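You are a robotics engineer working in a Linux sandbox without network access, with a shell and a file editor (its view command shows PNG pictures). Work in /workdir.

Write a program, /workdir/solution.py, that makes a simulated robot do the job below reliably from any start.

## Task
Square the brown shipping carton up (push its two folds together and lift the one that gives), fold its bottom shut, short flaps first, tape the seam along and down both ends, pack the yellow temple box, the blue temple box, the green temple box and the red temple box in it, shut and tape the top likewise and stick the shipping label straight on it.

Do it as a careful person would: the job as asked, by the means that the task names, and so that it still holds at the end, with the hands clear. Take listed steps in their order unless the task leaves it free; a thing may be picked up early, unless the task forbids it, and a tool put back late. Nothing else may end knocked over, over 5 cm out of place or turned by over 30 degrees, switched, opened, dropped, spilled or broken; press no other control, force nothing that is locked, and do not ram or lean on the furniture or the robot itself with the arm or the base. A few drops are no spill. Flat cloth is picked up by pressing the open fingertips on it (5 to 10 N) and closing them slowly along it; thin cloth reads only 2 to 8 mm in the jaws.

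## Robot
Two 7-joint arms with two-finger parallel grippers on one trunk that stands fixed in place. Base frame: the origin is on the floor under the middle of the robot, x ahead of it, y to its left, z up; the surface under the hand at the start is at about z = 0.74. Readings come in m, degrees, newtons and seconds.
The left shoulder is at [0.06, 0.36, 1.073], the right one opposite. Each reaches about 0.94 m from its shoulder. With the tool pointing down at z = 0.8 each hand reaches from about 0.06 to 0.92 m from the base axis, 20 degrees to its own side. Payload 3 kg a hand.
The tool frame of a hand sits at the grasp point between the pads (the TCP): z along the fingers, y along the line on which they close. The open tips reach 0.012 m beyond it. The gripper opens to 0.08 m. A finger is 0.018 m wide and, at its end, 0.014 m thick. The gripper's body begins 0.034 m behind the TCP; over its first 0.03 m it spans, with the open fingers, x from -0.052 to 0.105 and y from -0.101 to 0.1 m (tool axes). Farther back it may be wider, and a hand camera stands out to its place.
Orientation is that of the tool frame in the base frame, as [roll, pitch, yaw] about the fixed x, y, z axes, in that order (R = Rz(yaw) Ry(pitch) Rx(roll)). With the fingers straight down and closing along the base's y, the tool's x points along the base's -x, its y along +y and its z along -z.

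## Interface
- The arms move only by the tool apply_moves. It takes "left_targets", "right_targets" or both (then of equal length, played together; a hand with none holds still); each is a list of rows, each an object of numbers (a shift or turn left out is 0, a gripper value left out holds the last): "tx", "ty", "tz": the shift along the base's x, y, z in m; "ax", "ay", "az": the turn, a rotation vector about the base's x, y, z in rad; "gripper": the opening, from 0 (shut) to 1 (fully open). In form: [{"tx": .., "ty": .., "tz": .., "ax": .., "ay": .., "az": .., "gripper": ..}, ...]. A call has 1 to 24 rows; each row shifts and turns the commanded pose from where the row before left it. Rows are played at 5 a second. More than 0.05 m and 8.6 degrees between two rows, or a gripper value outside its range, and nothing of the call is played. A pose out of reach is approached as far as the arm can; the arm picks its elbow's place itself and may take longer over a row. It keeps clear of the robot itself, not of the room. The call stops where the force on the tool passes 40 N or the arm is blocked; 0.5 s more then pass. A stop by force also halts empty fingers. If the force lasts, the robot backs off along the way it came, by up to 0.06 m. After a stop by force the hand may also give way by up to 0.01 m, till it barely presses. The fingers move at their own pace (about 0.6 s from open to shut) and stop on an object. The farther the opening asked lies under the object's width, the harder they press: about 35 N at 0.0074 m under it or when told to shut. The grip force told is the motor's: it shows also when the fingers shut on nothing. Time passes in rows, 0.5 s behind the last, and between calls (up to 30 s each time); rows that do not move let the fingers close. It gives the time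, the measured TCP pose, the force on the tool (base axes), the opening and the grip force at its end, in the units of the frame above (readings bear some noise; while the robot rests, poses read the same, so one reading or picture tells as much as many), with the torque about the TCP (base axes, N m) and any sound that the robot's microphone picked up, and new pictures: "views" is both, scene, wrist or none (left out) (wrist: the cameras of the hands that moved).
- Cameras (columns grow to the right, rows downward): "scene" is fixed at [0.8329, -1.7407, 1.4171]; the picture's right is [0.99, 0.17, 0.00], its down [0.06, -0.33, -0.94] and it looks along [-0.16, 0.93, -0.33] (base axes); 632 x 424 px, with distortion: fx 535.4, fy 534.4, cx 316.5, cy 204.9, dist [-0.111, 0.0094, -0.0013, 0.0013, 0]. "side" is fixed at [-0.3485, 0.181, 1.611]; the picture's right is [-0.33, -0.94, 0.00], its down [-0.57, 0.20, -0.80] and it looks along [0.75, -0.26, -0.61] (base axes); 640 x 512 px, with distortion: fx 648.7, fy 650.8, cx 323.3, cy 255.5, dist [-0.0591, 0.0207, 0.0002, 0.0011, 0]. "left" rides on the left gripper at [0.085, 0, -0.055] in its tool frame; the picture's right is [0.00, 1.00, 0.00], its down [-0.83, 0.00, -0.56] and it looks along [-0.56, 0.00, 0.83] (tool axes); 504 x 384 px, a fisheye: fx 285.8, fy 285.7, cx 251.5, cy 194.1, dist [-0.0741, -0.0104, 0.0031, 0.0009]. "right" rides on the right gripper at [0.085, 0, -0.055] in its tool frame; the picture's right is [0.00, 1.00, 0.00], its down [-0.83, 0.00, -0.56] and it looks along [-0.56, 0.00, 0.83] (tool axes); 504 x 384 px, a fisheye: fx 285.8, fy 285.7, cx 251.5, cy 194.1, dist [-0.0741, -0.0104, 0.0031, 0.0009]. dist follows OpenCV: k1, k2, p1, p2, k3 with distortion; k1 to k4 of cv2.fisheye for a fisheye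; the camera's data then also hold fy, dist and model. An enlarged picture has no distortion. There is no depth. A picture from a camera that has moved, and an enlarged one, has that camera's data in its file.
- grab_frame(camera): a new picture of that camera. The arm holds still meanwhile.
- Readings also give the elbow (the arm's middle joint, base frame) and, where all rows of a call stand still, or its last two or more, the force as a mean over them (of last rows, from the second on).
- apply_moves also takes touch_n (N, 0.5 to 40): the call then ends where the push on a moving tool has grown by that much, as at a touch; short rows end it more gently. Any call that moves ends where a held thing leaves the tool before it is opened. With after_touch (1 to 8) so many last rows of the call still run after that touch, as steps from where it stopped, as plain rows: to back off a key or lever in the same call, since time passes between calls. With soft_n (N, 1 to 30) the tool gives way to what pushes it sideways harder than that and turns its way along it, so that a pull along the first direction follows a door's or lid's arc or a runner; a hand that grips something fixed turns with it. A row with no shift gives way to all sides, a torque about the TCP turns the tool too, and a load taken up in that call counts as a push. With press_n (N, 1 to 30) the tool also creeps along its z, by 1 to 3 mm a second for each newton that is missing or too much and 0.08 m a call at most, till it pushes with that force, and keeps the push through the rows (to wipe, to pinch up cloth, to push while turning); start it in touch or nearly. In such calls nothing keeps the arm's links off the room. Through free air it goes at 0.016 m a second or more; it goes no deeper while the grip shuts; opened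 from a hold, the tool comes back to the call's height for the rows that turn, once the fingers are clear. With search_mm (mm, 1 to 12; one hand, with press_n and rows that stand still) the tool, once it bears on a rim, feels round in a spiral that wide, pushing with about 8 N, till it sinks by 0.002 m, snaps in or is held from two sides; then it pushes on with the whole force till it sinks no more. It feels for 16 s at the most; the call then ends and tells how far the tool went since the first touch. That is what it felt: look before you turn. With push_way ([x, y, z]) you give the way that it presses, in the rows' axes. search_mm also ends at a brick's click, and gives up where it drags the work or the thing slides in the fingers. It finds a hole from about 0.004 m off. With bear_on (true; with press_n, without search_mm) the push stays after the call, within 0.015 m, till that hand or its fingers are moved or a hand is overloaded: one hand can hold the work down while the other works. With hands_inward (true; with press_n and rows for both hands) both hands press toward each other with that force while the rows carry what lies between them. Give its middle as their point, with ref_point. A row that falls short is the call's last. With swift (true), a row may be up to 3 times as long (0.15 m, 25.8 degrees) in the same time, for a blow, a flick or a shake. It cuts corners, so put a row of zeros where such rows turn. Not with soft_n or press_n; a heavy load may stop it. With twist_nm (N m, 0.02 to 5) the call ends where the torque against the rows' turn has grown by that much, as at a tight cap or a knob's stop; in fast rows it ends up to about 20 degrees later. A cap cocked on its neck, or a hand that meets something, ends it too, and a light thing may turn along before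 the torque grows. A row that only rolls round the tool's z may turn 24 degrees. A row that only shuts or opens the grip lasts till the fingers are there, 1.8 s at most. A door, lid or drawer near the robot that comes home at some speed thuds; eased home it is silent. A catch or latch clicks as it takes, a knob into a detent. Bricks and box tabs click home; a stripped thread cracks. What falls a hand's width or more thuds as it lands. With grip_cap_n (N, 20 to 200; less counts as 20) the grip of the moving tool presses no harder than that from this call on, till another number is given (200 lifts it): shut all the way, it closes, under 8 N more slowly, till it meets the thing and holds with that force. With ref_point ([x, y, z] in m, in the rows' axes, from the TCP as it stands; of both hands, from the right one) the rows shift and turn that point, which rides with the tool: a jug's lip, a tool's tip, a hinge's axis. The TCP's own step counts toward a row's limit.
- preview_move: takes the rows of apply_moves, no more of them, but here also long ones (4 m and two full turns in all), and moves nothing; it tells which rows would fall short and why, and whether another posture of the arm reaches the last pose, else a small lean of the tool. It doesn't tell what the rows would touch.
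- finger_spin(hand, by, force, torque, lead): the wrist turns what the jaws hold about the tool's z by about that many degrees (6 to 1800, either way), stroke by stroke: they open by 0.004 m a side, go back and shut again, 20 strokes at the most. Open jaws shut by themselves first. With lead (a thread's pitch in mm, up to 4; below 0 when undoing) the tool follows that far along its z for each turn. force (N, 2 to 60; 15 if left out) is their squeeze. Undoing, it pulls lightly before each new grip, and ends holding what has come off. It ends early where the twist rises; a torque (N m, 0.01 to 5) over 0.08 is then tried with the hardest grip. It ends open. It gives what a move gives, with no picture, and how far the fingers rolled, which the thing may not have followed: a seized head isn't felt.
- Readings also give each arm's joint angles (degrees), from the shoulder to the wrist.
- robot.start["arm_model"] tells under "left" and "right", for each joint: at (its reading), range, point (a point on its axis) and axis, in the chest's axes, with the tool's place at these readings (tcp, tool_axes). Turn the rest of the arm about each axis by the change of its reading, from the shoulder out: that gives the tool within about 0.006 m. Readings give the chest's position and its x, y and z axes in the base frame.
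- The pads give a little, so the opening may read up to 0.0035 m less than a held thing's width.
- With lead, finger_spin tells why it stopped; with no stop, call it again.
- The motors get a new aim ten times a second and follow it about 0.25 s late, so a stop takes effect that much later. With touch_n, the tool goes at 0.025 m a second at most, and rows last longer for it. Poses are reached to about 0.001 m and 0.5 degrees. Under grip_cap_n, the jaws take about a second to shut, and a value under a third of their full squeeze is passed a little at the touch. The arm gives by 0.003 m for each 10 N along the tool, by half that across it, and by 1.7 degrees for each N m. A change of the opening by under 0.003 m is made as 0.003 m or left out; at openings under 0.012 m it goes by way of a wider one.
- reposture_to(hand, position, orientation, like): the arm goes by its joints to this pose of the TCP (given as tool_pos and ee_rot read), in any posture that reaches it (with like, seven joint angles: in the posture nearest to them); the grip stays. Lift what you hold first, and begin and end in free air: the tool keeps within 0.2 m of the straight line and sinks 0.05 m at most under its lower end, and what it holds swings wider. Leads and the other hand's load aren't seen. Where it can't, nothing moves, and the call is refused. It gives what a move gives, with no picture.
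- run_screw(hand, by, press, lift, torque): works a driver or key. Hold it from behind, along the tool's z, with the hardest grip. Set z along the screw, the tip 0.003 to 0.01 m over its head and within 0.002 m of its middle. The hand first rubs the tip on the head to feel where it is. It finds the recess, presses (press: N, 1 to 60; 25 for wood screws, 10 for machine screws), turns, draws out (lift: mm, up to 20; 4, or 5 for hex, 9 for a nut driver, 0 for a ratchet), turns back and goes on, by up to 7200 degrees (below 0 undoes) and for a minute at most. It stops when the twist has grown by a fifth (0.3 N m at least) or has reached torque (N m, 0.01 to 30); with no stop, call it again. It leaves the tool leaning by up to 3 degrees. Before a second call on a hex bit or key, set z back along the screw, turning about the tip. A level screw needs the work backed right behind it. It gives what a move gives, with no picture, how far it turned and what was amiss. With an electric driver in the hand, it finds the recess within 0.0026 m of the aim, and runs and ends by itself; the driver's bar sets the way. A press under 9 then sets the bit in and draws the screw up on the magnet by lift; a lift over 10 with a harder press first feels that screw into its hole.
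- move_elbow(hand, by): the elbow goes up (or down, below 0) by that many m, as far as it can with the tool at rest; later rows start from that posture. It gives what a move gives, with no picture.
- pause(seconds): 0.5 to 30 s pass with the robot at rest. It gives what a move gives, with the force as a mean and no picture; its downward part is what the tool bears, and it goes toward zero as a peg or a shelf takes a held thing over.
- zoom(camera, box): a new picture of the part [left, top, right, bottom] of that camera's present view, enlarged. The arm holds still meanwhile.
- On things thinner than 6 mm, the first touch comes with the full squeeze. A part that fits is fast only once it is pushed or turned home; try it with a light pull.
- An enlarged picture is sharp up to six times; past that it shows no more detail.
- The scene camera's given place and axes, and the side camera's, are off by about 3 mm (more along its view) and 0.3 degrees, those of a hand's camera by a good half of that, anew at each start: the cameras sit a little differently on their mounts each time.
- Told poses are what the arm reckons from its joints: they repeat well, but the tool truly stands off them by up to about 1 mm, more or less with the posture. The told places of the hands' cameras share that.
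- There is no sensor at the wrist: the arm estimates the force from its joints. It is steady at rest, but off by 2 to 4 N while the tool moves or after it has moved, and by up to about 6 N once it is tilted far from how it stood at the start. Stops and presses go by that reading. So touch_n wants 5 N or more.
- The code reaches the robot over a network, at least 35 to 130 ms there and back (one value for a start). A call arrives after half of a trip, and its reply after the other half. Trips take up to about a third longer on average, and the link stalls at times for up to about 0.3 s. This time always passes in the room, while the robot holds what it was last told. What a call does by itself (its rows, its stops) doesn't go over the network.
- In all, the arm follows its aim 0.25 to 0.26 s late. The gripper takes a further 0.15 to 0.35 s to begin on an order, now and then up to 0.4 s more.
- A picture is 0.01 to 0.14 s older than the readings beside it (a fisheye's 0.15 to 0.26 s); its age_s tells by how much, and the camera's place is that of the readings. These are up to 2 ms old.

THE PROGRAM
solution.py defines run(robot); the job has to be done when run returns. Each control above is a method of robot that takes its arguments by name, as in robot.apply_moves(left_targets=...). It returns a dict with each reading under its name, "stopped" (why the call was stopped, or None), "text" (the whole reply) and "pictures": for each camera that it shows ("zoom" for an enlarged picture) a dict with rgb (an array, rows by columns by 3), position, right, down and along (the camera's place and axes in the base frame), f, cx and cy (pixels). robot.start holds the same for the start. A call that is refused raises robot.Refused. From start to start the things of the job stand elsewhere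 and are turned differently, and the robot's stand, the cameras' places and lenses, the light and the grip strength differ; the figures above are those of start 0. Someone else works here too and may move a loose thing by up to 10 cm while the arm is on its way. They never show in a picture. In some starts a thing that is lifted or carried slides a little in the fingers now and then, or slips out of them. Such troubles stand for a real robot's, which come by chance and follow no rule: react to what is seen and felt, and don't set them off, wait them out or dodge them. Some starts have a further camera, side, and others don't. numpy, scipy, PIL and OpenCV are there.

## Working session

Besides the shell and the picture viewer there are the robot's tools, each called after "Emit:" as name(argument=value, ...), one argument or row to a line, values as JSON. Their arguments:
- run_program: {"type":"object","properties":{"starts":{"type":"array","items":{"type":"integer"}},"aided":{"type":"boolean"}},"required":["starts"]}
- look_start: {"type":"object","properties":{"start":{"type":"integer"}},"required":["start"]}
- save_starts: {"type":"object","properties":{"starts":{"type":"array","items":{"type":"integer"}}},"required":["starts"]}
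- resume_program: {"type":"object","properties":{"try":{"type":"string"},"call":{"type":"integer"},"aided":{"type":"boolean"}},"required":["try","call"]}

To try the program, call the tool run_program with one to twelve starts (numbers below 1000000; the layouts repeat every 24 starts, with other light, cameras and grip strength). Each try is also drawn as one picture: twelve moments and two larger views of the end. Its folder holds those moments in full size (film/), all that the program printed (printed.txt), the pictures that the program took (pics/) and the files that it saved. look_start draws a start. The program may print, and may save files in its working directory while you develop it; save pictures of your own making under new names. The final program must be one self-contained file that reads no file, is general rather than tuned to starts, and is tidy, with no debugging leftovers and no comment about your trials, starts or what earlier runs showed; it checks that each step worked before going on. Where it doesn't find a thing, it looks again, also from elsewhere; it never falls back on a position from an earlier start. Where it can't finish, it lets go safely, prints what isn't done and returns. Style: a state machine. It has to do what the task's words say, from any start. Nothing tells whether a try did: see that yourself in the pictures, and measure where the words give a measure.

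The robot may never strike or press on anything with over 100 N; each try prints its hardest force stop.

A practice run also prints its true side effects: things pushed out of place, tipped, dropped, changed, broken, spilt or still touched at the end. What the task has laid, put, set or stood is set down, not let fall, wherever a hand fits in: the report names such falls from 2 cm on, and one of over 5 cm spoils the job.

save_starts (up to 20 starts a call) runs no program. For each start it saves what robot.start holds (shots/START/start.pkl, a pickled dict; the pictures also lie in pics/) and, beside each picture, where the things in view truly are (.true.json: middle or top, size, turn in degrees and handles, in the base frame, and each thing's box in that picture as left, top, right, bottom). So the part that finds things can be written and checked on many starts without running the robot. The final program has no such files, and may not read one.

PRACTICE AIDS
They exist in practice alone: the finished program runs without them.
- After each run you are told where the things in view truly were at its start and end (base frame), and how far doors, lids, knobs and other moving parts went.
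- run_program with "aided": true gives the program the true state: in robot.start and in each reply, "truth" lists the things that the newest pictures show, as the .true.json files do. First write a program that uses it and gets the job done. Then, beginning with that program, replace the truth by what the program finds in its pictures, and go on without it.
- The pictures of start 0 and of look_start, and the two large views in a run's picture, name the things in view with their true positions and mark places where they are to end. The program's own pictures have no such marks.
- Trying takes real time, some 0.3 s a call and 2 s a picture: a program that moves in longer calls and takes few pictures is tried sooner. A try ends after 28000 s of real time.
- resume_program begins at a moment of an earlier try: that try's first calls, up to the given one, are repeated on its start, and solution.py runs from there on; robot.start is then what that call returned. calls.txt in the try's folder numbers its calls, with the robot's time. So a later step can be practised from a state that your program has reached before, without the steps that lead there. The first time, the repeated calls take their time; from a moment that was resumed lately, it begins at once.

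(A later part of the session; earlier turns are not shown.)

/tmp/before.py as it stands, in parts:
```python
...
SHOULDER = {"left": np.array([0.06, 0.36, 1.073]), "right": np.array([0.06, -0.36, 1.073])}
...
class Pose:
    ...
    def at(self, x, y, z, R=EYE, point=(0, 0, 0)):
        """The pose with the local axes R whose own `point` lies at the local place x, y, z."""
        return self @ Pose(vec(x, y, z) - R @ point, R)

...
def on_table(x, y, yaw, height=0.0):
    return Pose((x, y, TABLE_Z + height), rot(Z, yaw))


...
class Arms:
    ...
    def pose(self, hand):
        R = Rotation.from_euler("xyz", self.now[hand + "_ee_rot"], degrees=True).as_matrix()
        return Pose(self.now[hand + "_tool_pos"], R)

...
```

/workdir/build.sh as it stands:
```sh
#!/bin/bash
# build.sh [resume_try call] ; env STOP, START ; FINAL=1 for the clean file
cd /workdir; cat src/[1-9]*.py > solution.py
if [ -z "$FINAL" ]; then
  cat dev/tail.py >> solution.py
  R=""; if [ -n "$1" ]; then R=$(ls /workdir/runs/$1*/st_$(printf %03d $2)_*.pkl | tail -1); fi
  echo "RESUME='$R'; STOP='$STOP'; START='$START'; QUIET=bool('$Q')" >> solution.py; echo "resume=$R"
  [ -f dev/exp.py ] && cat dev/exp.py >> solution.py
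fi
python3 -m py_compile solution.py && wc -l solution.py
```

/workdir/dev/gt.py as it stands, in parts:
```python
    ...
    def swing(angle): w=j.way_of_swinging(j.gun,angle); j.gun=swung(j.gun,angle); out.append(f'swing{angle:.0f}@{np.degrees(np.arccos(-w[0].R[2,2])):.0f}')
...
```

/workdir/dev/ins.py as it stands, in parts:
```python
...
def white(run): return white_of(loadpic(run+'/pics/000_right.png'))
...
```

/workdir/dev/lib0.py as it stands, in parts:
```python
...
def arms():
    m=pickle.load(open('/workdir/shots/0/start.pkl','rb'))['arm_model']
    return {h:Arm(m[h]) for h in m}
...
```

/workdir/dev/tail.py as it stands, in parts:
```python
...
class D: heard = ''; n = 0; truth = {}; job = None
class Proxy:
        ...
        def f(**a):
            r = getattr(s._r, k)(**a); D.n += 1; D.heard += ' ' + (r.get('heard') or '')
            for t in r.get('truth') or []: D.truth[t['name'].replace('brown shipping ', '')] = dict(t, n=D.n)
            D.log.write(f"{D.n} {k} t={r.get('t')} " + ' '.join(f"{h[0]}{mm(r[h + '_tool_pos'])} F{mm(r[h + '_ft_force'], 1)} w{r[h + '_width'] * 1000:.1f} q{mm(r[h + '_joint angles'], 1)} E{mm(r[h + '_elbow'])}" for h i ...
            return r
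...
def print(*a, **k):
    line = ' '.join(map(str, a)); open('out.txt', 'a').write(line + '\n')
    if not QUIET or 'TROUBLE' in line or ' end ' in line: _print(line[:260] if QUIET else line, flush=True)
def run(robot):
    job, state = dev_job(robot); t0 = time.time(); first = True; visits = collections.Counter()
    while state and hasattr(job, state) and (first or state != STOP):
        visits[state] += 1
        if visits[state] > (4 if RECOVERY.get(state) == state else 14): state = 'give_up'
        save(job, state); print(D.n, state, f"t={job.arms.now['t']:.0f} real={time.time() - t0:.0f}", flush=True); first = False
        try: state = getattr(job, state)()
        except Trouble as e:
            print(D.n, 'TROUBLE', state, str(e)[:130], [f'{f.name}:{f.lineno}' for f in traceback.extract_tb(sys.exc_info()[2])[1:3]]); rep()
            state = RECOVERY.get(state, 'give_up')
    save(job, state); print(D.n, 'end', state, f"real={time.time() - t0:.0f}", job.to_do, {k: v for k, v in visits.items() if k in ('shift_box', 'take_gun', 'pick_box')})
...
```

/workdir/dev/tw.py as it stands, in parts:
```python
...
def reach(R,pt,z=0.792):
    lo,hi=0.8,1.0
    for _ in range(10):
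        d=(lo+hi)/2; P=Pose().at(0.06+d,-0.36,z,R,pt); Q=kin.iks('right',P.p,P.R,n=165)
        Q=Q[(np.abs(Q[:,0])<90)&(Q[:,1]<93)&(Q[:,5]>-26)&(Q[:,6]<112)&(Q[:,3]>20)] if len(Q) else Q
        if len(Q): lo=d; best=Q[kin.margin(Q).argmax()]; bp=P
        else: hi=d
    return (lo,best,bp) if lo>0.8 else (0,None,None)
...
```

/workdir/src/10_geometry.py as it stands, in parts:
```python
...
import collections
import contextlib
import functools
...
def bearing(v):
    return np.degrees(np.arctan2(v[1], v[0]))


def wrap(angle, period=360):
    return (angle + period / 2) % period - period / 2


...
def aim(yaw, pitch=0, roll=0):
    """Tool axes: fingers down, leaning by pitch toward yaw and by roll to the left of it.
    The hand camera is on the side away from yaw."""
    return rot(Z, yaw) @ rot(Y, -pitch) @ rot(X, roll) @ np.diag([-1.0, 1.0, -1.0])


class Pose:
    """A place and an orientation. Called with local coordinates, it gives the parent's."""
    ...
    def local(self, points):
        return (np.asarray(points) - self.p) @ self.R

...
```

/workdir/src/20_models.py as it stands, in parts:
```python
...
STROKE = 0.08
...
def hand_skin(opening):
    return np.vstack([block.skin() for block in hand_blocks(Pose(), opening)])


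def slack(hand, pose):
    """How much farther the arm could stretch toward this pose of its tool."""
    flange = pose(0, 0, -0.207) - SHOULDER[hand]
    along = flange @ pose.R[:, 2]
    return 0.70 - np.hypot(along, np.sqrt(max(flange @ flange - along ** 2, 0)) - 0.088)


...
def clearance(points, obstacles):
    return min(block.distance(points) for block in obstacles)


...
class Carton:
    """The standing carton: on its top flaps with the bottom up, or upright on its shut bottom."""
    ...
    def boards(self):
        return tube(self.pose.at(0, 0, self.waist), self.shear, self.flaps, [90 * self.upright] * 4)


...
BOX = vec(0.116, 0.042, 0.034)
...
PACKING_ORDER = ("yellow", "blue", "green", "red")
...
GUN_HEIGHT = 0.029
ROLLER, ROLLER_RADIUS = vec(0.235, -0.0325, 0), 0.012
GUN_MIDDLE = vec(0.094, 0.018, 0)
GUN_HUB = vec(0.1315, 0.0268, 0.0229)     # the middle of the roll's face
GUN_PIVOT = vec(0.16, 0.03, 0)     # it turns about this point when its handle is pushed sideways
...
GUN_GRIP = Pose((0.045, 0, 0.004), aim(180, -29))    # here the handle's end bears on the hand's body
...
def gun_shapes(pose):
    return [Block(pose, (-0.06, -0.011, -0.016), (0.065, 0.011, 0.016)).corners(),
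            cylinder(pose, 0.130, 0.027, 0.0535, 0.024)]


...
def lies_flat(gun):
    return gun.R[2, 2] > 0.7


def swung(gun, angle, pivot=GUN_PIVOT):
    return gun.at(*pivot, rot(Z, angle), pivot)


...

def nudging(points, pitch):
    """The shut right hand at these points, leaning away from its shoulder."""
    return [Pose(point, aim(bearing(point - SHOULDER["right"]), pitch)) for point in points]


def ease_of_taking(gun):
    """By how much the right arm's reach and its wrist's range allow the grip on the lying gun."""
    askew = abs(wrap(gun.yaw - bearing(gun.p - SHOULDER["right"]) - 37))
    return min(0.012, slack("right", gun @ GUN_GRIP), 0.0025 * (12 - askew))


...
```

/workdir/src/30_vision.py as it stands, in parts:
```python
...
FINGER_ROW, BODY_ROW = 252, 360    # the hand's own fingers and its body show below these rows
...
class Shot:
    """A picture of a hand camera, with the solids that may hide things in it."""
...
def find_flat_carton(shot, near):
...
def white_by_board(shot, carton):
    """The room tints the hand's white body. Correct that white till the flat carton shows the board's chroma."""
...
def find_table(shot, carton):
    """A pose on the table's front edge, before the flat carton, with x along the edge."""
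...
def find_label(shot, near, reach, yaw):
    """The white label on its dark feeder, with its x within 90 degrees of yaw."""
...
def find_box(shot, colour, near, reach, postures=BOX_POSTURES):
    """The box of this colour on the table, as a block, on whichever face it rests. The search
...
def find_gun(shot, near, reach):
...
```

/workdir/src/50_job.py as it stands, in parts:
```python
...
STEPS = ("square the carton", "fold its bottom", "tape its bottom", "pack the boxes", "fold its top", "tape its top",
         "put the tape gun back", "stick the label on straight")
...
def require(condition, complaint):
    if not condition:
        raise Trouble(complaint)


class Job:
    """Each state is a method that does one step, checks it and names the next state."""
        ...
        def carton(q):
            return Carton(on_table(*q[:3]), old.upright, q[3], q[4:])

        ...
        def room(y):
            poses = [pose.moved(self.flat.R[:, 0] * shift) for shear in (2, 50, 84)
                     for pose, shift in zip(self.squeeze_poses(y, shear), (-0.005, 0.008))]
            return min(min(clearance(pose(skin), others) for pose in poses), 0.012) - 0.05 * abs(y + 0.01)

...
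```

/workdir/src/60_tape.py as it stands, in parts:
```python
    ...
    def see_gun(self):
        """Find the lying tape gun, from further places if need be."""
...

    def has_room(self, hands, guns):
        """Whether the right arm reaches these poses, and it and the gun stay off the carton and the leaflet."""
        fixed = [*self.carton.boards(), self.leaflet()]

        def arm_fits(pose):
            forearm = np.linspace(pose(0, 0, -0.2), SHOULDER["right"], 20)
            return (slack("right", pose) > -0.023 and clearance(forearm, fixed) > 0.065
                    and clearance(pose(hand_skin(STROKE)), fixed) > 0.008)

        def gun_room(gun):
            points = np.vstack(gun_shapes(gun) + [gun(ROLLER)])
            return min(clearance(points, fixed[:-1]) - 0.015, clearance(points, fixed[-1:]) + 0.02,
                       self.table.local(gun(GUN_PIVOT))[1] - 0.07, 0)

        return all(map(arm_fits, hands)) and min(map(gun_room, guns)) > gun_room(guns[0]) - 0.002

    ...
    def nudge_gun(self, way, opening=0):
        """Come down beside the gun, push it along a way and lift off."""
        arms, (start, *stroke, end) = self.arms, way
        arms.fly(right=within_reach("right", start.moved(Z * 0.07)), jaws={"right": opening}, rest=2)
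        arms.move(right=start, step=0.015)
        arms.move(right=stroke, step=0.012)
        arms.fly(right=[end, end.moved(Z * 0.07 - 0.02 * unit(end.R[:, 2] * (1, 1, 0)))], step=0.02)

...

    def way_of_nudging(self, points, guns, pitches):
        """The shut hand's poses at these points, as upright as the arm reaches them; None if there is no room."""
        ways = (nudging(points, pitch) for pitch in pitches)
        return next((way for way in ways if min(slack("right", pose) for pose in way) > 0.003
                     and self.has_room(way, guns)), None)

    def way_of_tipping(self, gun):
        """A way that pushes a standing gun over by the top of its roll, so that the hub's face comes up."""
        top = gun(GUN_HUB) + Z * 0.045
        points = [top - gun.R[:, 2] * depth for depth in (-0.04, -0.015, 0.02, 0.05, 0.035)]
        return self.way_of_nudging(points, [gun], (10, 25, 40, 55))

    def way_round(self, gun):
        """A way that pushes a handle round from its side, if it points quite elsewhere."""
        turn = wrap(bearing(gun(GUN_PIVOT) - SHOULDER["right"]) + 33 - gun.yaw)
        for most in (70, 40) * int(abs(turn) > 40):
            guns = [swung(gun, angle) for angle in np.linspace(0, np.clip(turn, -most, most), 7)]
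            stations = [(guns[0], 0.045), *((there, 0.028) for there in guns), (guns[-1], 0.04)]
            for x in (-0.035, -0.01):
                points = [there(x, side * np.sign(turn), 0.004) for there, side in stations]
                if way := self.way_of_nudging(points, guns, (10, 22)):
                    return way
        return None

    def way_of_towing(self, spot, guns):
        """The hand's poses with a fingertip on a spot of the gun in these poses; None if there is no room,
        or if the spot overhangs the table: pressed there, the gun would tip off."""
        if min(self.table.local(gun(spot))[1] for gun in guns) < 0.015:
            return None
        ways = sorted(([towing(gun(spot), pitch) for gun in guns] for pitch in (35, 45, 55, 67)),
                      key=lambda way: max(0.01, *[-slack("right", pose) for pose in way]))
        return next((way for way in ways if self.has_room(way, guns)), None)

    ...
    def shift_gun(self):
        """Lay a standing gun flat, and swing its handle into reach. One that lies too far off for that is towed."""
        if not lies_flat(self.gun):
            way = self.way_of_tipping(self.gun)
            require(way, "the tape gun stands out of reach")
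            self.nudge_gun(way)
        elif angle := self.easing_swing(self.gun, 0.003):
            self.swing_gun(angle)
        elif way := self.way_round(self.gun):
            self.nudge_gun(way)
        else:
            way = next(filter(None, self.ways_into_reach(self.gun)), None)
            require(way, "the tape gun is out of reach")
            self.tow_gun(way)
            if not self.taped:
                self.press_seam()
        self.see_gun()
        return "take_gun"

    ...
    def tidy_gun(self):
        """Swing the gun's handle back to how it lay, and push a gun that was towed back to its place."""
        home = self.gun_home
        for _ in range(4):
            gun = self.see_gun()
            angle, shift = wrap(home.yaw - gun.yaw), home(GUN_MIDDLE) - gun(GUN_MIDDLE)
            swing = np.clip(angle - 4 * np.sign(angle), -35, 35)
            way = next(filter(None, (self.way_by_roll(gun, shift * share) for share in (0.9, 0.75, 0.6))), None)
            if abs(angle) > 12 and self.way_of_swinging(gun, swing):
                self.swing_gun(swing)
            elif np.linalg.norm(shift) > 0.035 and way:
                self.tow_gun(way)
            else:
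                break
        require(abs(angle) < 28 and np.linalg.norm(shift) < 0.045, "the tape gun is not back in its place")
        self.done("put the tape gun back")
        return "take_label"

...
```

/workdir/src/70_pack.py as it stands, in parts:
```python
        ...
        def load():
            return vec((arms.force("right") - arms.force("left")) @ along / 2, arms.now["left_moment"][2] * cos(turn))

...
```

View /workdir/dev/m.png

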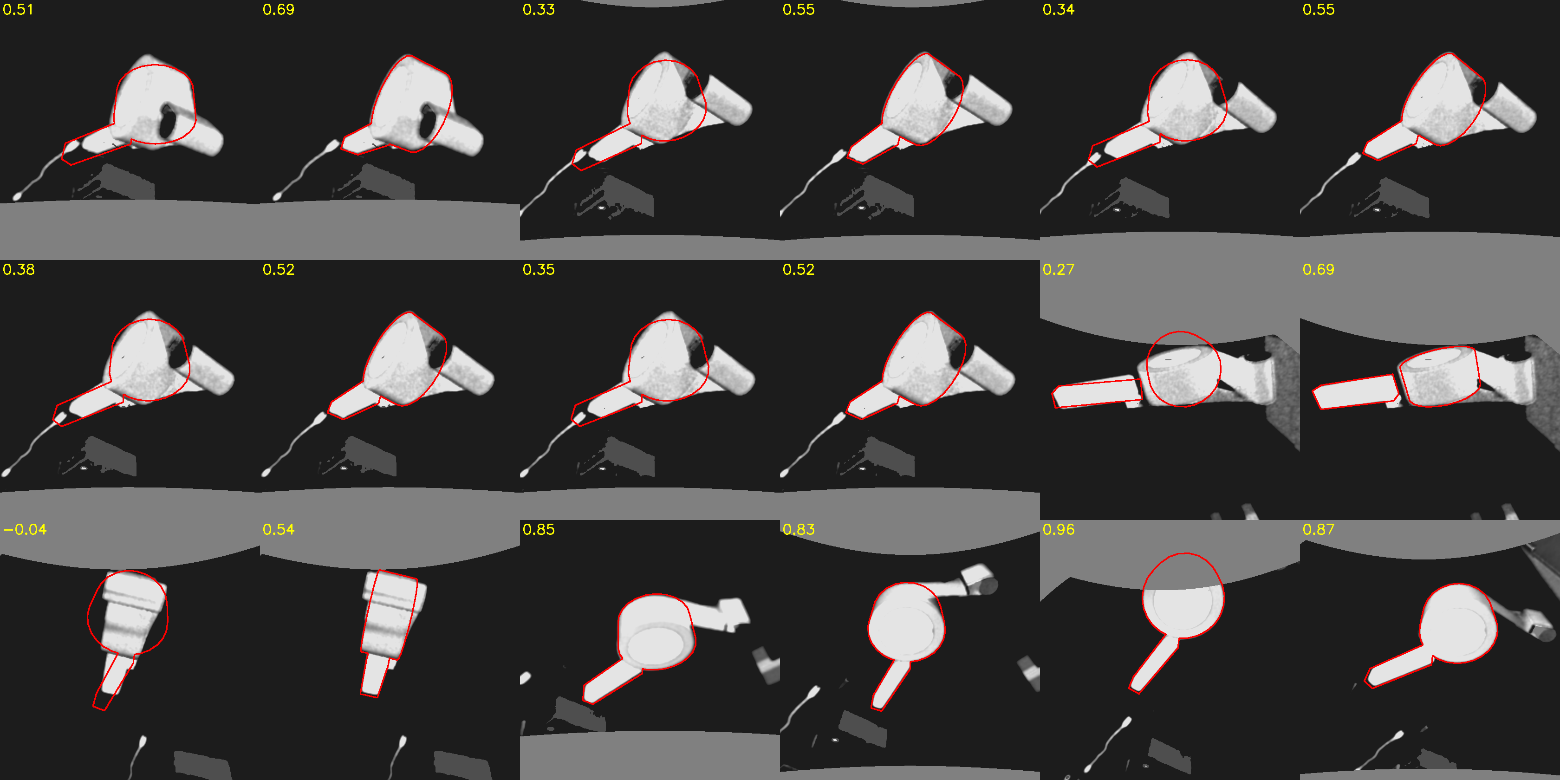

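```bash
cd /workdir && sed -n '150,172p' runs/121_start268/calls.txt | awk '{printf "%s %s %s|", $1,$2,$4}'; echo; cat > dev/exp.py <<'EOF'
import json
def dev_job(robot):
    D.log = open('log.txt', 'w'); robot = Proxy(robot)
    def lp(f):
        d = json.load(open(f[:-4] + '.json')); d['rgb'] = cv2.imread(f)[:, :, ::-1].copy(); return d
    st = 265 if robot.start['t'] > 349.5 and robot.start['t'] < 352 else 268
    R = f'/workdir/runs/121_start{st}/pics/'
    robot.start = dict(robot.start, pictures={h: lp(R + f'000_{h}.png') for h in SHOULDER})
    j = Job(robot); D.job = j
    right, left = Shot(lp(R + '002_right.png'), j.arms.white['right']), Shot(lp(R + '003_left.png'), j.arms.white['left'])
    j.flat = flat = find_flat_carton(right, right.pose.p)
    for h, s in (('left', left), ('right', right)): s.white = j.arms.white[h] = white_by_board(s, flat)
    j.table = find_table(right, flat); j.gun_home = find_gun(right, flat(0.42, 0, 0), 0.35)
    j.label = find_label(left, flat(-0.25, 0.2, 0), 0.3, flat.yaw + 90)
    j.boxes = {c: find_box(left, c, flat.at(-0.2, 0, 0), 0.38, postures=[BOX]) for c in PACKING_ORDER}
    j.gun_place = find_gun(Shot(lp(R + ('121' if st == 265 else '120') + '_right.png'), j.arms.white['right'], [], BODY_ROW), j.gun_home(GUN_MIDDLE), 0.25)
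    j.gun = on_table(0.78, -0.5, j.gun_home.yaw, GUN_HEIGHT)
    j.carton = Carton(on_table(*{265: (0.570, -0.286, -48), 268: (0.579, -0.227, -52)}[st]), False, 88, (90,) * 4)
    j.taped = True; j.to_do = list(STEPS[2:]); print(st, j.gun_place.p, j.gun_place.yaw, j.gun_home.p, j.gun_home.yaw)
    return j, 'look_again_for_gun'
EOF
STOP=check_packing ./build.sh
```

```text
150 302.2 apply_moves|151 303.8 apply_moves|152 305.4 apply_moves|153 307.0 apply_moves|154 308.2 apply_moves|155 309.5 apply_moves|156 310.9 apply_moves|157 312.9 apply_moves|158 316.8 apply_moves|159 320.4 apply_moves|160 322.9 reposture_to|161 324.8 reposture_to|162 325.8 apply_moves|163 329.3 reposture_to|164 333.1 reposture_to|165 335.9 apply_moves|166 336.1 grab_frame|167 336.2 grab_frame|168 341.4 apply_moves|169 341.5 grab_frame|170 344.5 apply_moves|171 347.8 reposture_to|172 350.2 apply_moves|
resume=
2411 solution.py
```

Emit:
resume_program(
  try="121_start265",
  call=176,
)

```text
start 265: the program ran to its end; ended at 461 s after 54 calls; force stops 0; side effects: pc black lead a was pushed out of place; picture: runs/122_start265/film.png
truly, at the start (base frame, m): brown shipping carton middle [0.662, -0.24, 0.742], turned -54.0 degrees; yellow temple box middle [0.437, -0.193, 0.757], turned 55.0 degrees; brown shipping carton inside top [0.626, -0.266, 0.828], turned -54.0 degrees; blue temple box middle [0.346, -0.128, 0.757], turned 177.0 degrees; green temple box middle [0.534, -0.054, 0.757], turned -9.0 degrees; red temple box middle [0.437, -0.006, 0.757], turned 48.0 degrees; shipping label middle [0.621, 0.03, 0.815], turned -55.0 degrees; label feeder middle [0.642, 0.045, 0.777], turned -55.0 degrees; brown shipping carton left bottom flap middle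 [0.569, -0.264, 0.749], turned to 0.0 degrees (shut 90.0, open 0.0); brown shipping carton front bottom flap middle [0.586, -0.295, 0.742], turned to 0.0 degrees (shut 90.0, open 0.0); brown shipping carton left wall middle [0.642, -0.211, 0.749], turned to 2.0 degrees (shut 90.0, open 0.0); brown shipping carton back bottom flap middle [0.686, -0.432, 0.752], turned to 0.0 degrees (shut 90.0, open 0.0); brown shipping carton right bottom flap middle [0.71, -0.459, 0.745], turned to -0.0 degrees (shut 90.0, open 0.0)
truly, at the end (base frame, m): brown shipping carton middle [0.504, -0.342, 0.876], turned -48.0 degrees; yellow temple box middle [0.437, -0.193, 0.757], turned 55.0 degrees; brown shipping carton inside top [0.568, -0.285, 0.921], turned -48.0 degrees; blue temple box middle [0.346, -0.128, 0.757], turned 177.0 degrees; green temple box middle [0.534, -0.054, 0.757], turned -9.0 degrees; red temple box middle [0.437, -0.006, 0.757], turned 48.0 degrees; shipping label middle [0.621, 0.03, 0.815], turned -55.0 degrees; brown shipping carton front bottom flap middle [0.536, -0.314, 0.927], turned to 90.2 degrees (shut 90.0, open 0.0); brown shipping carton right bottom flap middle [0.623, -0.344, 0.923], turned to 90.0 degrees (shut 90.0, open 0.0); brown shipping carton right wall middle [0.651, -0.377, 0.876], turned to 88.3 degrees (shut 90.0, open 0.0); brown shipping carton back bottom flap middle [0.604, -0.259, 0.927], turned to 90.2 degrees (shut 90.0, open 0.0); brown shipping carton left bottom flap middle [0.517, -0.228, 0.923], turned to 90.0 degrees (shut 90.0, open 0.0); brown shipping carton front top flap middle [0.504, -0.342, 0.783], turned to 0.7 degrees (shut 90.0, open 0.0); brown shipping carton right top flap middle [0.651, -0.377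, 0.787], turned to 0.8 degrees (shut 90.0, open 0.0); brown shipping carton back wall middle [0.636, -0.23, 0.876], turned to 91.7 degrees (shut 90.0, open 0.0); brown shipping carton left wall middle [0.489, -0.195, 0.876], turned to 88.3 degrees (shut 90.0, open 0.0)
truly, parts that move: brown shipping carton left bottom flap turns from 90 (shut) to 0 (open) degrees: 0 at the start, -1.2 to 130.1 on the way, 90 at the end; brown shipping carton front bottom flap turns from 90 (shut) to 0 (open) degrees: 0 at the start, -1.5 to 90.3 on the way, 90.2 at the end; brown shipping carton left wall turns from 90 (shut) to 0 (open) degrees: 2 at the start, 2 to 132.9 on the way, 88.3 at the end; brown shipping carton back bottom flap turns from 90 (shut) to 0 (open) degrees: 0 at the start, -4.7 to 90.4 on the way, 90.2 at the end; brown shipping carton right bottom flap turns from 90 (shut) to 0 (open) degrees: -0 at the start, -0.8 to 132 on the way, 90 at the end; brown shipping carton right wall turns from 90 (shut) to 0 (open) degrees: 2 at the start, 2 to 132.9 on the way, 88.3 at the end; brown shipping carton back wall turns from 90 (shut) to 0 (open) degrees: 178 at the start, 47.1 to 178 on the way, 91.7 at the end; brown shipping carton left top flap turns from 90 (shut) to 0 (open) degrees: 0 at the start, -1 to 0.7 on the way, 0.7 at the end
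265 [ 0.808 -0.589  0.769] 26.510075178455168 [ 0.87  -0.648  0.769] 54.069786918771925
0 look_again_for_gun t=351 real=0
  5 see d[4 -1] y-48.6 sh88 fl[90 90 90 90] s0.87
  7 gun y140 moved[-9 -38 20] slack-201 s0.62 
7 take_gun t=368 real=17
7 shift_gun t=368 real=17
  13 gun y129 moved[-34 25 20] slack-153 s0.80 
13 take_gun t=379 real=27
13 shift_gun t=379 real=27
  19 gun y137 moved[-41 96 20] slack-200 s0.70 
19 take_gun t=389 real=36
19 shift_gun t=389 real=36
19 TROUBLE shift_gun the tape gun stands out of reach ['shift_gun:1306', 'require:819']
  19   l[-228 -13 478] F[1 -1 -0] w0 e1 r[296 6 301] F[-1 -2 -2] w80 e1
19 recover_taping t=389 real=36
20 look_again_for_gun t=392 real=38
  25 see d[-0 0] y-48.6 sh88 fl[90 90 90 90] s0.87
  27 gun y137 moved[-40 95 20] slack-201 s0.55 
27 take_gun t=406 real=55
27 shift_gun t=406 real=55
27 TROUBLE shift_gun the tape gun stands out of reach ['shift_gun:1306', 'require:819']
  27   l[-224 -15 478] F[1 0 -0] w0 e1 r[285 77 302] F[-0 -2 -2] w80 e1
27 recover_taping t=406 real=55
28 look_again_for_gun t=408 real=57
  33 see d[-0 0] y-48.4 sh88 fl[90 90 90 90] s0.86
  35 gun y137 moved[-40 96 20] slack-201 s0.55 
35 take_gun t=422 real=72
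35 shift_gun t=422 real=72
35 TROUBLE shift_gun the tape gun stands out of reach ['shift_gun:1306', 'require:819']
  35   l[-224 -14 478] F[1 -0 -0] w0 e0 r[286 76 302] F[1 -1 -1] w80 e1
35 recover_taping t=422 real=72
36 look_again_for_gun t=425 real=75
  41 see d[0 -0] y-48.5 sh87 fl[90 90 90 90] s0.87
  43 gun y137 moved[-41 95 20] slack-201 s0.51 
43 take_gun t=437 real=89
43 shift_gun t=437 real=89
43 TROUBLE shift_gun the tape gun stands out of reach ['shift_gun:1306', 'require:819']
  43   l[-224 -14 478] F[2 0 -1] w0 e1 r[287 76 302] F[-2 -1 -1] w80 e1
43 recover_taping t=437 real=89
44 look_again_for_gun t=440 real=91
  49 see d[0 0] y-48.4 sh87 fl[90 90 90 90] s0.86
  51 gun y137 moved[-40 96 20] slack-200 s0.58 
51 take_gun t=454 real=107
51 shift_gun t=454 real=107
51 TROUBLE shift_gun the tape gun stands out of reach ['shift_gun:1306', 'require:819']
  51   l[-225 -13 478] F[1 0 1] w0 e0 r[287 75 302] F[-2 -1 -2] w80 e2
51 give_up t=454 real=107
54 end None real=113 ['tape its bottom', 'pack the boxes', 'fold its top', 'tape its top', 'put the tape gun back', 'stick the label on straight'] {'take_gun': 7}
```

Emit:
resume_program(
  try="121_start268",
  call=162,
)

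```text
start 268: the program ran to its end; ended at 507 s after 76 calls; force stops 0; side effects: none; picture: runs/123_start268/film.png
truly, at the start (base frame, m): brown shipping carton middle [0.63, -0.195, 0.742], turned -51.0 degrees; yellow temple box middle [0.438, -0.14, 0.757], turned 46.0 degrees; brown shipping carton inside top [0.595, -0.223, 0.828], turned -51.0 degrees; blue temple box middle [0.366, -0.041, 0.757], turned 153.0 degrees; green temple box middle [0.527, -0.033, 0.757], turned 39.0 degrees; red temple box middle [0.476, 0.018, 0.757], turned -125.0 degrees; shipping label middle [0.616, 0.08, 0.815], turned -42.0 degrees; label feeder middle [0.633, 0.099, 0.777], turned -42.0 degrees; brown shipping carton back bottom flap middle [0.663, -0.386, 0.752], turned to 0.0 degrees (shut 90.0, open 0.0); brown shipping carton front bottom flap middle [0.556, -0.254, 0.742], turned to 0.0 degrees (shut 90.0, open 0.0); brown shipping carton left bottom flap middle [0.537, -0.224, 0.749], turned to 0.0 degrees (shut 90.0, open 0.0); brown shipping carton right bottom flap middle [0.688, -0.411, 0.745], turned to -0.0 degrees (shut 90.0, open 0.0); brown shipping carton back wall middle [0.736, -0.328, 0.752], turned to 178.0 degrees (shut 90.0, open 0.0); brown shipping carton left wall middle [0.608, -0.168, 0.749], turned to 2.0 degrees (shut 90.0, open 0.0); brown shipping carton right wall middle [0.758, -0.355, 0.745], turned to 2.0 degrees (shut 90.0, open 0.0); brown shipping carton left top flap middle [0.678, -0.112, 0.749], turned to 0.0 degrees (shut 90.0, open 0.0)
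truly, at the end (base frame, m): brown shipping carton middle [0.508, -0.278, 0.876], turned -52.0 degrees; yellow temple box middle [0.438, -0.14, 0.757], turned 46.0 degrees; brown shipping carton inside top [0.576, -0.224, 0.921], turned -52.0 degrees; blue temple box middle [0.366, -0.041, 0.757], turned 153.0 degrees; green temple box middle [0.527, -0.033, 0.757], turned 39.0 degrees; red temple box middle [0.476, 0.018, 0.757], turned -125.0 degrees; shipping label middle [0.616, 0.08, 0.815], turned -42.0 degrees; brown shipping carton right bottom flap middle [0.628, -0.287, 0.923], turned to 89.9 degrees (shut 90.0, open 0.0); brown shipping carton front bottom flap middle [0.542, -0.251, 0.927], turned to 90.2 degrees (shut 90.0, open 0.0); brown shipping carton right wall middle [0.653, -0.322, 0.876], turned to 87.9 degrees (shut 90.0, open 0.0); brown shipping carton back bottom flap middle [0.614, -0.202, 0.927], turned to 90.2 degrees (shut 90.0, open 0.0); brown shipping carton left bottom flap middle [0.528, -0.166, 0.923], turned to 89.9 degrees (shut 90.0, open 0.0); red tape gun middle [0.639, -0.441, 0.769], turned 58.0 degrees; brown shipping carton front top flap middle [0.508, -0.277, 0.783], turned to 0.8 degrees (shut 90.0, open 0.0); brown shipping carton right top flap middle [0.653, -0.322, 0.787], turned to 1.2 degrees (shut 90.0, open 0.0); brown shipping carton back wall middle [0.648, -0.175, 0.876], turned to 92.1 degrees (shut 90.0, open 0.0)
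truly, parts that move: brown shipping carton back bottom flap turns from 90 (shut) to 0 (open) degrees: 0 at the start, -5.4 to 90.3 on the way, 90.2 at the end; brown shipping carton front bottom flap turns from 90 (shut) to 0 (open) degrees: 0 at the start, -1.4 to 90.3 on the way, 90.2 at the end; brown shipping carton left bottom flap turns from 90 (shut) to 0 (open) degrees: 0 at the start, -1.1 to 127.5 on the way, 89.9 at the end; brown shipping carton right bottom flap turns from 90 (shut) to 0 (open) degrees: -0 at the start, -0.7 to 129.8 on the way, 89.9 at the end; brown shipping carton back wall turns from 90 (shut) to 0 (open) degrees: 178 at the start, 48.2 to 178 on the way, 92.1 at the end; brown shipping carton left wall turns from 90 (shut) to 0 (open) degrees: 2 at the start, 2 to 131.8 on the way, 87.9 at the end; brown shipping carton right wall turns from 90 (shut) to 0 (open) degrees: 2 at the start, 2 to 131.8 on the way, 87.9 at the end; brown shipping carton left top flap turns from 90 (shut) to 0 (open) degrees: 0 at the start, -0.8 to 0 on the way, -0.6 at the end
k-199 s0.83 
7 take_gun t=345 real=17
7 shift_gun t=345 real=17
  7-14 tow 4 from[809 -365 809] to[773 -397 809] slack112
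  16 gun y142 moved[-47 24 0] slack-196 s0.87 
16 take_gun t=369 real=35
16 shift_gun t=369 real=35
  16-23 tow 7 from[945 -438 802] to[898 -487 802] slack-7
  25 gun y117 moved[-34 -29 0] slack-142 s0.88 
25 take_gun t=391 real=52
25 shift_gun t=391 real=52
  25-33 tow 7 from[925 -564 802] to[728 -539 802] slack-8
  35 gun y98 moved[-191 -126 0] slack78 s0.91 
35 take_gun t=421 real=75
35 shift_gun t=421 real=75
  41 gun y58 moved[-222 -159 0] slack213 s0.78 
41 take_gun t=433 real=84
41 shift_gun t=433 real=84
41 TROUBLE shift_gun the tape gun is out of reach ['shift_gun:1314', 'require:819']
  41   l[-224 -29 478] F[-0 2 0] w0 e0 r[141 -144 282] F[1 1 1] w80 e1
41 recover_taping t=433 real=87
42 look_again_for_gun t=438 real=90
  47 see d[-1 0] y-52.4 sh88 fl[90 90 89 90] s0.81
  49 gun y58 moved[-223 -159 0] slack215 s0.76 
49 take_gun t=450 real=102
49 shift_gun t=450 real=102
49 TROUBLE shift_gun the tape gun is out of reach ['shift_gun:1314', 'require:819']
  49   l[-222 -29 479] F[-1 1 0] w0 e1 r[115 -181 282] F[-0 0 1] w80 e0
49 recover_taping t=450 real=105
50 look_again_for_gun t=455 real=107
  55 see d[2 -0] y-52.6 sh88 fl[89 90 89 90] s0.80
  57 gun y59 moved[-222 -160 0] slack214 s0.77 
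57 take_gun t=466 real=119
57 shift_gun t=466 real=119
57 TROUBLE shift_gun the tape gun is out of reach ['shift_gun:1314', 'require:819']
  57   l[-225 -29 478] F[0 1 0] w0 e1 r[112 -182 282] F[0 0 0] w80 e1
57 recover_taping t=466 real=121
58 look_again_for_gun t=471 real=124
  63 see d[-2 -0] y-52.7 sh88 fl[90 90 89 90] s0.83
  65 gun y58 moved[-221 -160 0] slack213 s0.80 
65 take_gun t=482 real=137
65 shift_gun t=482 real=137
65 TROUBLE shift_gun the tape gun is out of reach ['shift_gun:1314', 'require:819']
  65   l[-221 -30 478] F[-1 1 1] w0 e0 r[116 -181 282] F[-0 1 1] w80 e1
65 recover_taping t=482 real=140
66 look_again_for_gun t=488 real=143
  71 see d[0 -0] y-52.4 sh88 fl[89 90 89 90] s0.82
  73 gun y58 moved[-222 -160 0] slack214 s0.78 
73 take_gun t=499 real=156
73 shift_gun t=499 real=156
73 TROUBLE shift_gun the tape gun is out of reach ['shift_gun:1314', 'require:819']
  73   l[-223 -28 478] F[-1 1 0] w0 e0 r[116 -182 282] F[1 2 0] w80 e0
73 give_up t=499 real=158
76 end None real=164 ['tape its bottom', 'pack the boxes', 'fold its top', 'tape its top', 'put the tape gun back', 'stick the label on straight'] {'take_gun': 9}
```

```bash
cd /workdir && python3 - <<'EOF'
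p='src/20_models.py'; s=open(p).read()
a=s.index('def nudging('); b=s.index('def ease_of_taking(')
s=s[:a]+s[b:]; open(p,'w').write(s)
p='src/60_tape.py'; s=open(p).read()
a=s.index('    def way_of_nudging('); b=s.index('    def way_of_towing(')
s=s[:a]+'''    def way_round(self, gun):
        """The shut, upright hand's poses that push the handle round from its side: for one that points quite
        elsewhere, or that leaves no room for a swing. None if that does not help, or if there is no room."""
        turn = wrap(bearing(gun(GUN_PIVOT) - SHOULDER["right"]) + 28 - gun.yaw)
        if abs(turn) < 45 and ease_of_taking(swung(gun, turn)) < 0.003:
            return None
        for most, x, pitch in itertools.product((70, 40), (-0.035, -0.01), (10, 22)):
            guns = [swung(gun, angle) for angle in np.linspace(0, np.clip(turn, -most, most), 7)]
            stations = [(guns[0], 0.045), *((there, 0.028) for there in guns), (guns[-1], 0.04)]
            points = [there(x, side * np.sign(turn), 0.004) for there, side in stations]
            way = [Pose(point, aim(bearing(point - SHOULDER["right"]), pitch)) for point in points]
            if min(slack("right", pose) for pose in way) > 0.003 and self.has_room(way, guns):
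                return way
        return None

'''+s[b:]
s=s.replace('''        """Lay a standing gun flat, and swing its handle into reach. One that lies too far off for that is towed."""
        if not lies_flat(self.gun):
            way = self.way_of_tipping(self.gun)
            require(way, "the tape gun stands out of reach")
            self.nudge_gun(way)
        elif angle :=''','''        """Swing the gun's handle into reach. A gun that lies too far off for that is towed."""
        require(lies_flat(self.gun), "the tape gun stands on its rim")
        if angle :=''')
s=s.replace('''            gun = self.see_gun()
            angle, shift =''','''            gun = self.see_gun()
            require(lies_flat(gun), "the tape gun stands on its rim")
            angle, shift =''')
open(p,'w').write(s)
EOF
grep -n "^import\|^from" src/10_geometry.py; grep -q "^import itertools" src/10_geometry.py || sed -i 's/^import contextlib$/import contextlib\nimport itertools/' src/10_geometry.py
cat > dev/rg3.py <<'EOF'
exec(open('/workdir/dev/rb.py').read().split("if __name__")[0])
j=object.__new__(Job); j.table=on_table(0.485,-0.342,-45.1); j.carton=Carton(on_table(0.579,-0.227,-52.4),False,88,(90,)*4)
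g=on_table(0.639,-0.441,58,GUN_HEIGHT).at(*-GUN_MIDDLE)
w=j.way_round(g); print(None if w is None else (w[0].p,w[-2].p))
turn=wrap(bearing(g(GUN_PIVOT)-SHOULDER['right'])+28-g.yaw); e=swung(g,turn); print(turn,ease_of_taking(e),'hand clear',clearance((e@GUN_GRIP)(hand_skin(0.05)),j.carton.boards()),'table',j.table.local(e(GUN_HUB)),j.table.local(e(GUN_PIVOT)))
for x in (-0.035,-0.01):
  for pitch in (10,22):
    guns=[swung(g,a) for a in np.linspace(0,turn,7)]; pts=[t(x,-0.028,0.004) for t in guns]; way=[Pose(p,aim(bearing(p-SHOULDER['right']),pitch)) for p in pts]; fixed=j.carton.boards()
    print(x,pitch,'fore %.3f skin %.3f gun %.3f'%(min(clearance(np.linspace(p(0,0,-0.2),SHOULDER['right'],20),fixed) for p in way),min(clearance(p(hand_skin(STROKE)),fixed) for p in way),min(clearance(np.vstack(gun_shapes(t)+[t(ROLLER)]),fixed) for t in guns)))
EOF
python3 dev/rg3.py; STOP=turn_over ./build.sh
```

```text
6:import collections
7:import contextlib
8:import functools
9:import itertools
10:import re
12:import cv2
13:import numpy as np
14:from scipy.spatial.transform import Rotation
None
-31.77105513635675 0.012 hand clear 0.026563576464091857 table [0.146 0.073 0.052] [0.152 0.101 0.029]
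-0.035 10 fore 0.170 skin 0.056 gun -0.001
-0.035 22 fore 0.180 skin 0.056 gun -0.001
-0.01 10 fore 0.150 skin 0.038 gun -0.001
-0.01 22 fore 0.160 skin 0.038 gun -0.001
resume=
2395 solution.py
```

```bash
cd /workdir && python3 - <<'EOF'
p='src/60_tape.py'; s=open(p).read()
s=s.replace("def has_room(self, hands, guns):","def has_room(self, hands, guns, gap=0.015):")
s=s.replace("clearance(points, fixed[:-1]) - 0.015, clearance","clearance(points, fixed[:-1]) - gap, clearance")
s=s.replace("> 0.003 and self.has_room(way, guns):","> 0.003 and self.has_room(way, guns, gap=-0.001):")
open(p,'w').write(s)
EOF
python3 dev/rg3.py | head -1; grep -n "^def clearance" -A6 src/*.py; grep -n "def distance\|def gap" -A6 src/10_geometry.py | head -12; STOP=turn_over ./build.sh
```

```text
(array([ 0.624, -0.584,  0.773]), array([ 0.515, -0.517,  0.773]))
src/20_models.py:49:def clearance(points, obstacles):
src/20_models.py-50-    return min(block.distance(points) for block in obstacles)
src/20_models.py-51-
src/20_models.py-52-
src/20_models.py-53-# The carton's axes: x along the seam to the right, y away from the robot, z up.
src/20_models.py-54-LONG, SHORT = 0.240, 0.170         # inside
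src/20_models.py-55-WALL, FLAP, BOARD = 0.101, 0.086, 0.0035
119:    def distance(self, points):
120-        """Signed distance of the nearest of the points; below 0 is inside."""
121-        p = self.pose.local(points)
122-        d = np.maximum(self.low - p, p - self.high)
123-        return (np.linalg.norm(np.maximum(d, 0), axis=1) + np.minimum(d.max(axis=1), 0)).min()
124-
125-    def skin(self, spacing=0.012):
resume=
2395 solution.py
```

```bash
cd /workdir && python3 - <<'EOF'
p='src/60_tape.py'; s=open(p).read()
s=s.replace('''        if abs(turn) < 45 and ease_of_taking(swung(gun, turn)) < 0.003:
            return None
''','''        if abs(turn) < 45 and ease_of_taking(swung(gun, turn)) < 0.003:
            return None
        gap = 0.015 * (abs(turn) > 45)      # in a short turn, the roll may graze the carton
''').replace("self.has_room(way, guns, gap=-0.001):","self.has_room(way, guns, gap):")
open(p,'w').write(s)
EOF
python3 dev/rg3.py | head -1; sed -i 's/(4 if RECOVERY/(2 if RECOVERY/' dev/tail.py; STOP=turn_over ./build.sh
```

```text
(array([ 0.624, -0.584,  0.773]), array([ 0.515, -0.517,  0.773]))
resume=
2396 solution.py
```

Emit:
resume_program(
  try="121_start268",
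  call=162,
)

```text
start 268: the program ran to its end; ended at 456 s after 64 calls; force stops 0; side effects: ship gun on the floor; picture: runs/124_start268/film.png
truly, at the start (base frame, m): brown shipping carton middle [0.63, -0.195, 0.742], turned -51.0 degrees; yellow temple box middle [0.438, -0.14, 0.757], turned 46.0 degrees; brown shipping carton inside top [0.595, -0.223, 0.828], turned -51.0 degrees; blue temple box middle [0.366, -0.041, 0.757], turned 153.0 degrees; green temple box middle [0.527, -0.033, 0.757], turned 39.0 degrees; red temple box middle [0.476, 0.018, 0.757], turned -125.0 degrees; shipping label middle [0.616, 0.08, 0.815], turned -42.0 degrees; label feeder middle [0.633, 0.099, 0.777], turned -42.0 degrees; brown shipping carton back bottom flap middle [0.663, -0.386, 0.752], turned to 0.0 degrees (shut 90.0, open 0.0); brown shipping carton front bottom flap middle [0.556, -0.254, 0.742], turned to 0.0 degrees (shut 90.0, open 0.0); brown shipping carton left bottom flap middle [0.537, -0.224, 0.749], turned to 0.0 degrees (shut 90.0, open 0.0); brown shipping carton right bottom flap middle [0.688, -0.411, 0.745], turned to -0.0 degrees (shut 90.0, open 0.0); brown shipping carton back wall middle [0.736, -0.328, 0.752], turned to 178.0 degrees (shut 90.0, open 0.0); brown shipping carton left wall middle [0.608, -0.168, 0.749], turned to 2.0 degrees (shut 90.0, open 0.0); brown shipping carton right wall middle [0.758, -0.355, 0.745], turned to 2.0 degrees (shut 90.0, open 0.0); brown shipping carton left top flap middle [0.678, -0.112, 0.749], turned to 0.0 degrees (shut 90.0, open 0.0)
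truly, at the end (base frame, m): brown shipping carton middle [0.508, -0.278, 0.876], turned -52.0 degrees; yellow temple box middle [0.438, -0.14, 0.757], turned 46.0 degrees; brown shipping carton inside top [0.576, -0.225, 0.921], turned -52.0 degrees; blue temple box middle [0.366, -0.041, 0.757], turned 153.0 degrees; green temple box middle [0.527, -0.033, 0.757], turned 39.0 degrees; red temple box middle [0.476, 0.018, 0.757], turned -125.0 degrees; shipping label middle [0.616, 0.08, 0.815], turned -42.0 degrees; brown shipping carton right bottom flap middle [0.628, -0.288, 0.923], turned to 89.9 degrees (shut 90.0, open 0.0); brown shipping carton front bottom flap middle [0.542, -0.251, 0.927], turned to 90.2 degrees (shut 90.0, open 0.0); brown shipping carton right wall middle [0.653, -0.323, 0.876], turned to 87.9 degrees (shut 90.0, open 0.0); brown shipping carton back bottom flap middle [0.615, -0.203, 0.927], turned to 90.2 degrees (shut 90.0, open 0.0); brown shipping carton left bottom flap middle [0.529, -0.166, 0.923], turned to 89.9 degrees (shut 90.0, open 0.0); brown shipping carton front top flap middle [0.509, -0.278, 0.783], turned to 0.8 degrees (shut 90.0, open 0.0); brown shipping carton right top flap middle [0.653, -0.322, 0.787], turned to 1.1 degrees (shut 90.0, open 0.0); brown shipping carton back wall middle [0.649, -0.176, 0.876], turned to 92.1 degrees (shut 90.0, open 0.0); brown shipping carton left wall middle [0.503, -0.131, 0.876], turned to 87.9 degrees (shut 90.0, open 0.0)
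truly, parts that move: brown shipping carton back bottom flap turns from 90 (shut) to 0 (open) degrees: 0 at the start, 0 to 90.2 on the way, 90.2 at the end; brown shipping carton front bottom flap turns from 90 (shut) to 0 (open) degrees: 0 at the start, 0 to 90.2 on the way, 90.2 at the end; brown shipping carton left bottom flap turns from 90 (shut) to 0 (open) degrees: 0 at the start, 0 to 89.9 on the way, 89.9 at the end; brown shipping carton right bottom flap turns from 90 (shut) to 0 (open) degrees: -0 at the start, -0 to 89.9 on the way, 89.9 at the end; brown shipping carton back wall turns from 90 (shut) to 0 (open) degrees: 178 at the start, 92.1 to 178 on the way, 92.1 at the end; brown shipping carton left wall turns from 90 (shut) to 0 (open) degrees: 2 at the start, 2 to 87.9 on the way, 87.9 at the end; brown shipping carton right wall turns from 90 (shut) to 0 (open) degrees: 2 at the start, 2 to 87.9 on the way, 87.9 at the end; brown shipping carton left top flap turns from 90 (shut) to 0 (open) degrees: 0 at the start, -0.6 to 0 on the way, -0.6 at the end
268 [ 0.818 -0.528  0.769] 30.306219688079604 [ 0.867 -0.572  0.769] 54.2677189278368
0 look_again_for_gun t=326 real=0
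  5 see d[1 0] y-52.7 sh88 fl[90 90 90 90] s0.80
  7 gun y135 moved[-41 38 0] slack-200 s0.82 
7 take_gun t=346 real=19
7 shift_gun t=346 real=19
  7-14 tow 4 from[810 -365 809] to[774 -396 809] slack111
  16 gun y149 moved[-54 8 0] slack-187 s0.81 
16 take_gun t=368 real=38
16 shift_gun t=368 real=38
  16-24 tow 7 from[960 -448 802] to[823 -521 802] slack-22
  26 gun y134 moved[-115 -96 0] slack-65 s0.95 
26 take_gun t=396 real=59
26 shift_gun t=396 real=59
37 TROUBLE shift_gun the tape gun can't be seen ['shift_gun:1302', 'sg:2293']
  37   l[-224 -29 478] F[-0 2 1] w0 e1 r[104 -110 340] F[2 1 2] w80 e1
37 recover_taping t=414 real=75
38 look_again_for_gun t=416 real=77
  43 see d[-1 -0] y-53.0 sh88 fl[90 90 89 90] s0.89
49 TROUBLE look_again_for_gun the tape gun can't be seen ['look_again_for_gun:1599', 'sg:2293']
  49   l[-222 -31 478] F[-1 0 1] w0 e1 r[104 -110 340] F[0 1 0] w80 e1
49 recover_taping t=432 real=94
50 look_again_for_gun t=434 real=95
  55 see d[1 0] y-52.7 sh88 fl[90 90 89 90] s0.89
61 TROUBLE look_again_for_gun the tape gun can't be seen ['look_again_for_gun:1599', 'sg:2293']
  61   l[-224 -30 478] F[-1 1 0] w0 e0 r[103 -111 340] F[1 1 1] w80 e1
61 give_up t=450 real=113
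64 end None real=117 ['tape its bottom', 'pack the boxes', 'fold its top', 'tape its top', 'put the tape gun back', 'stick the label on straight'] {'take_gun': 3}
```

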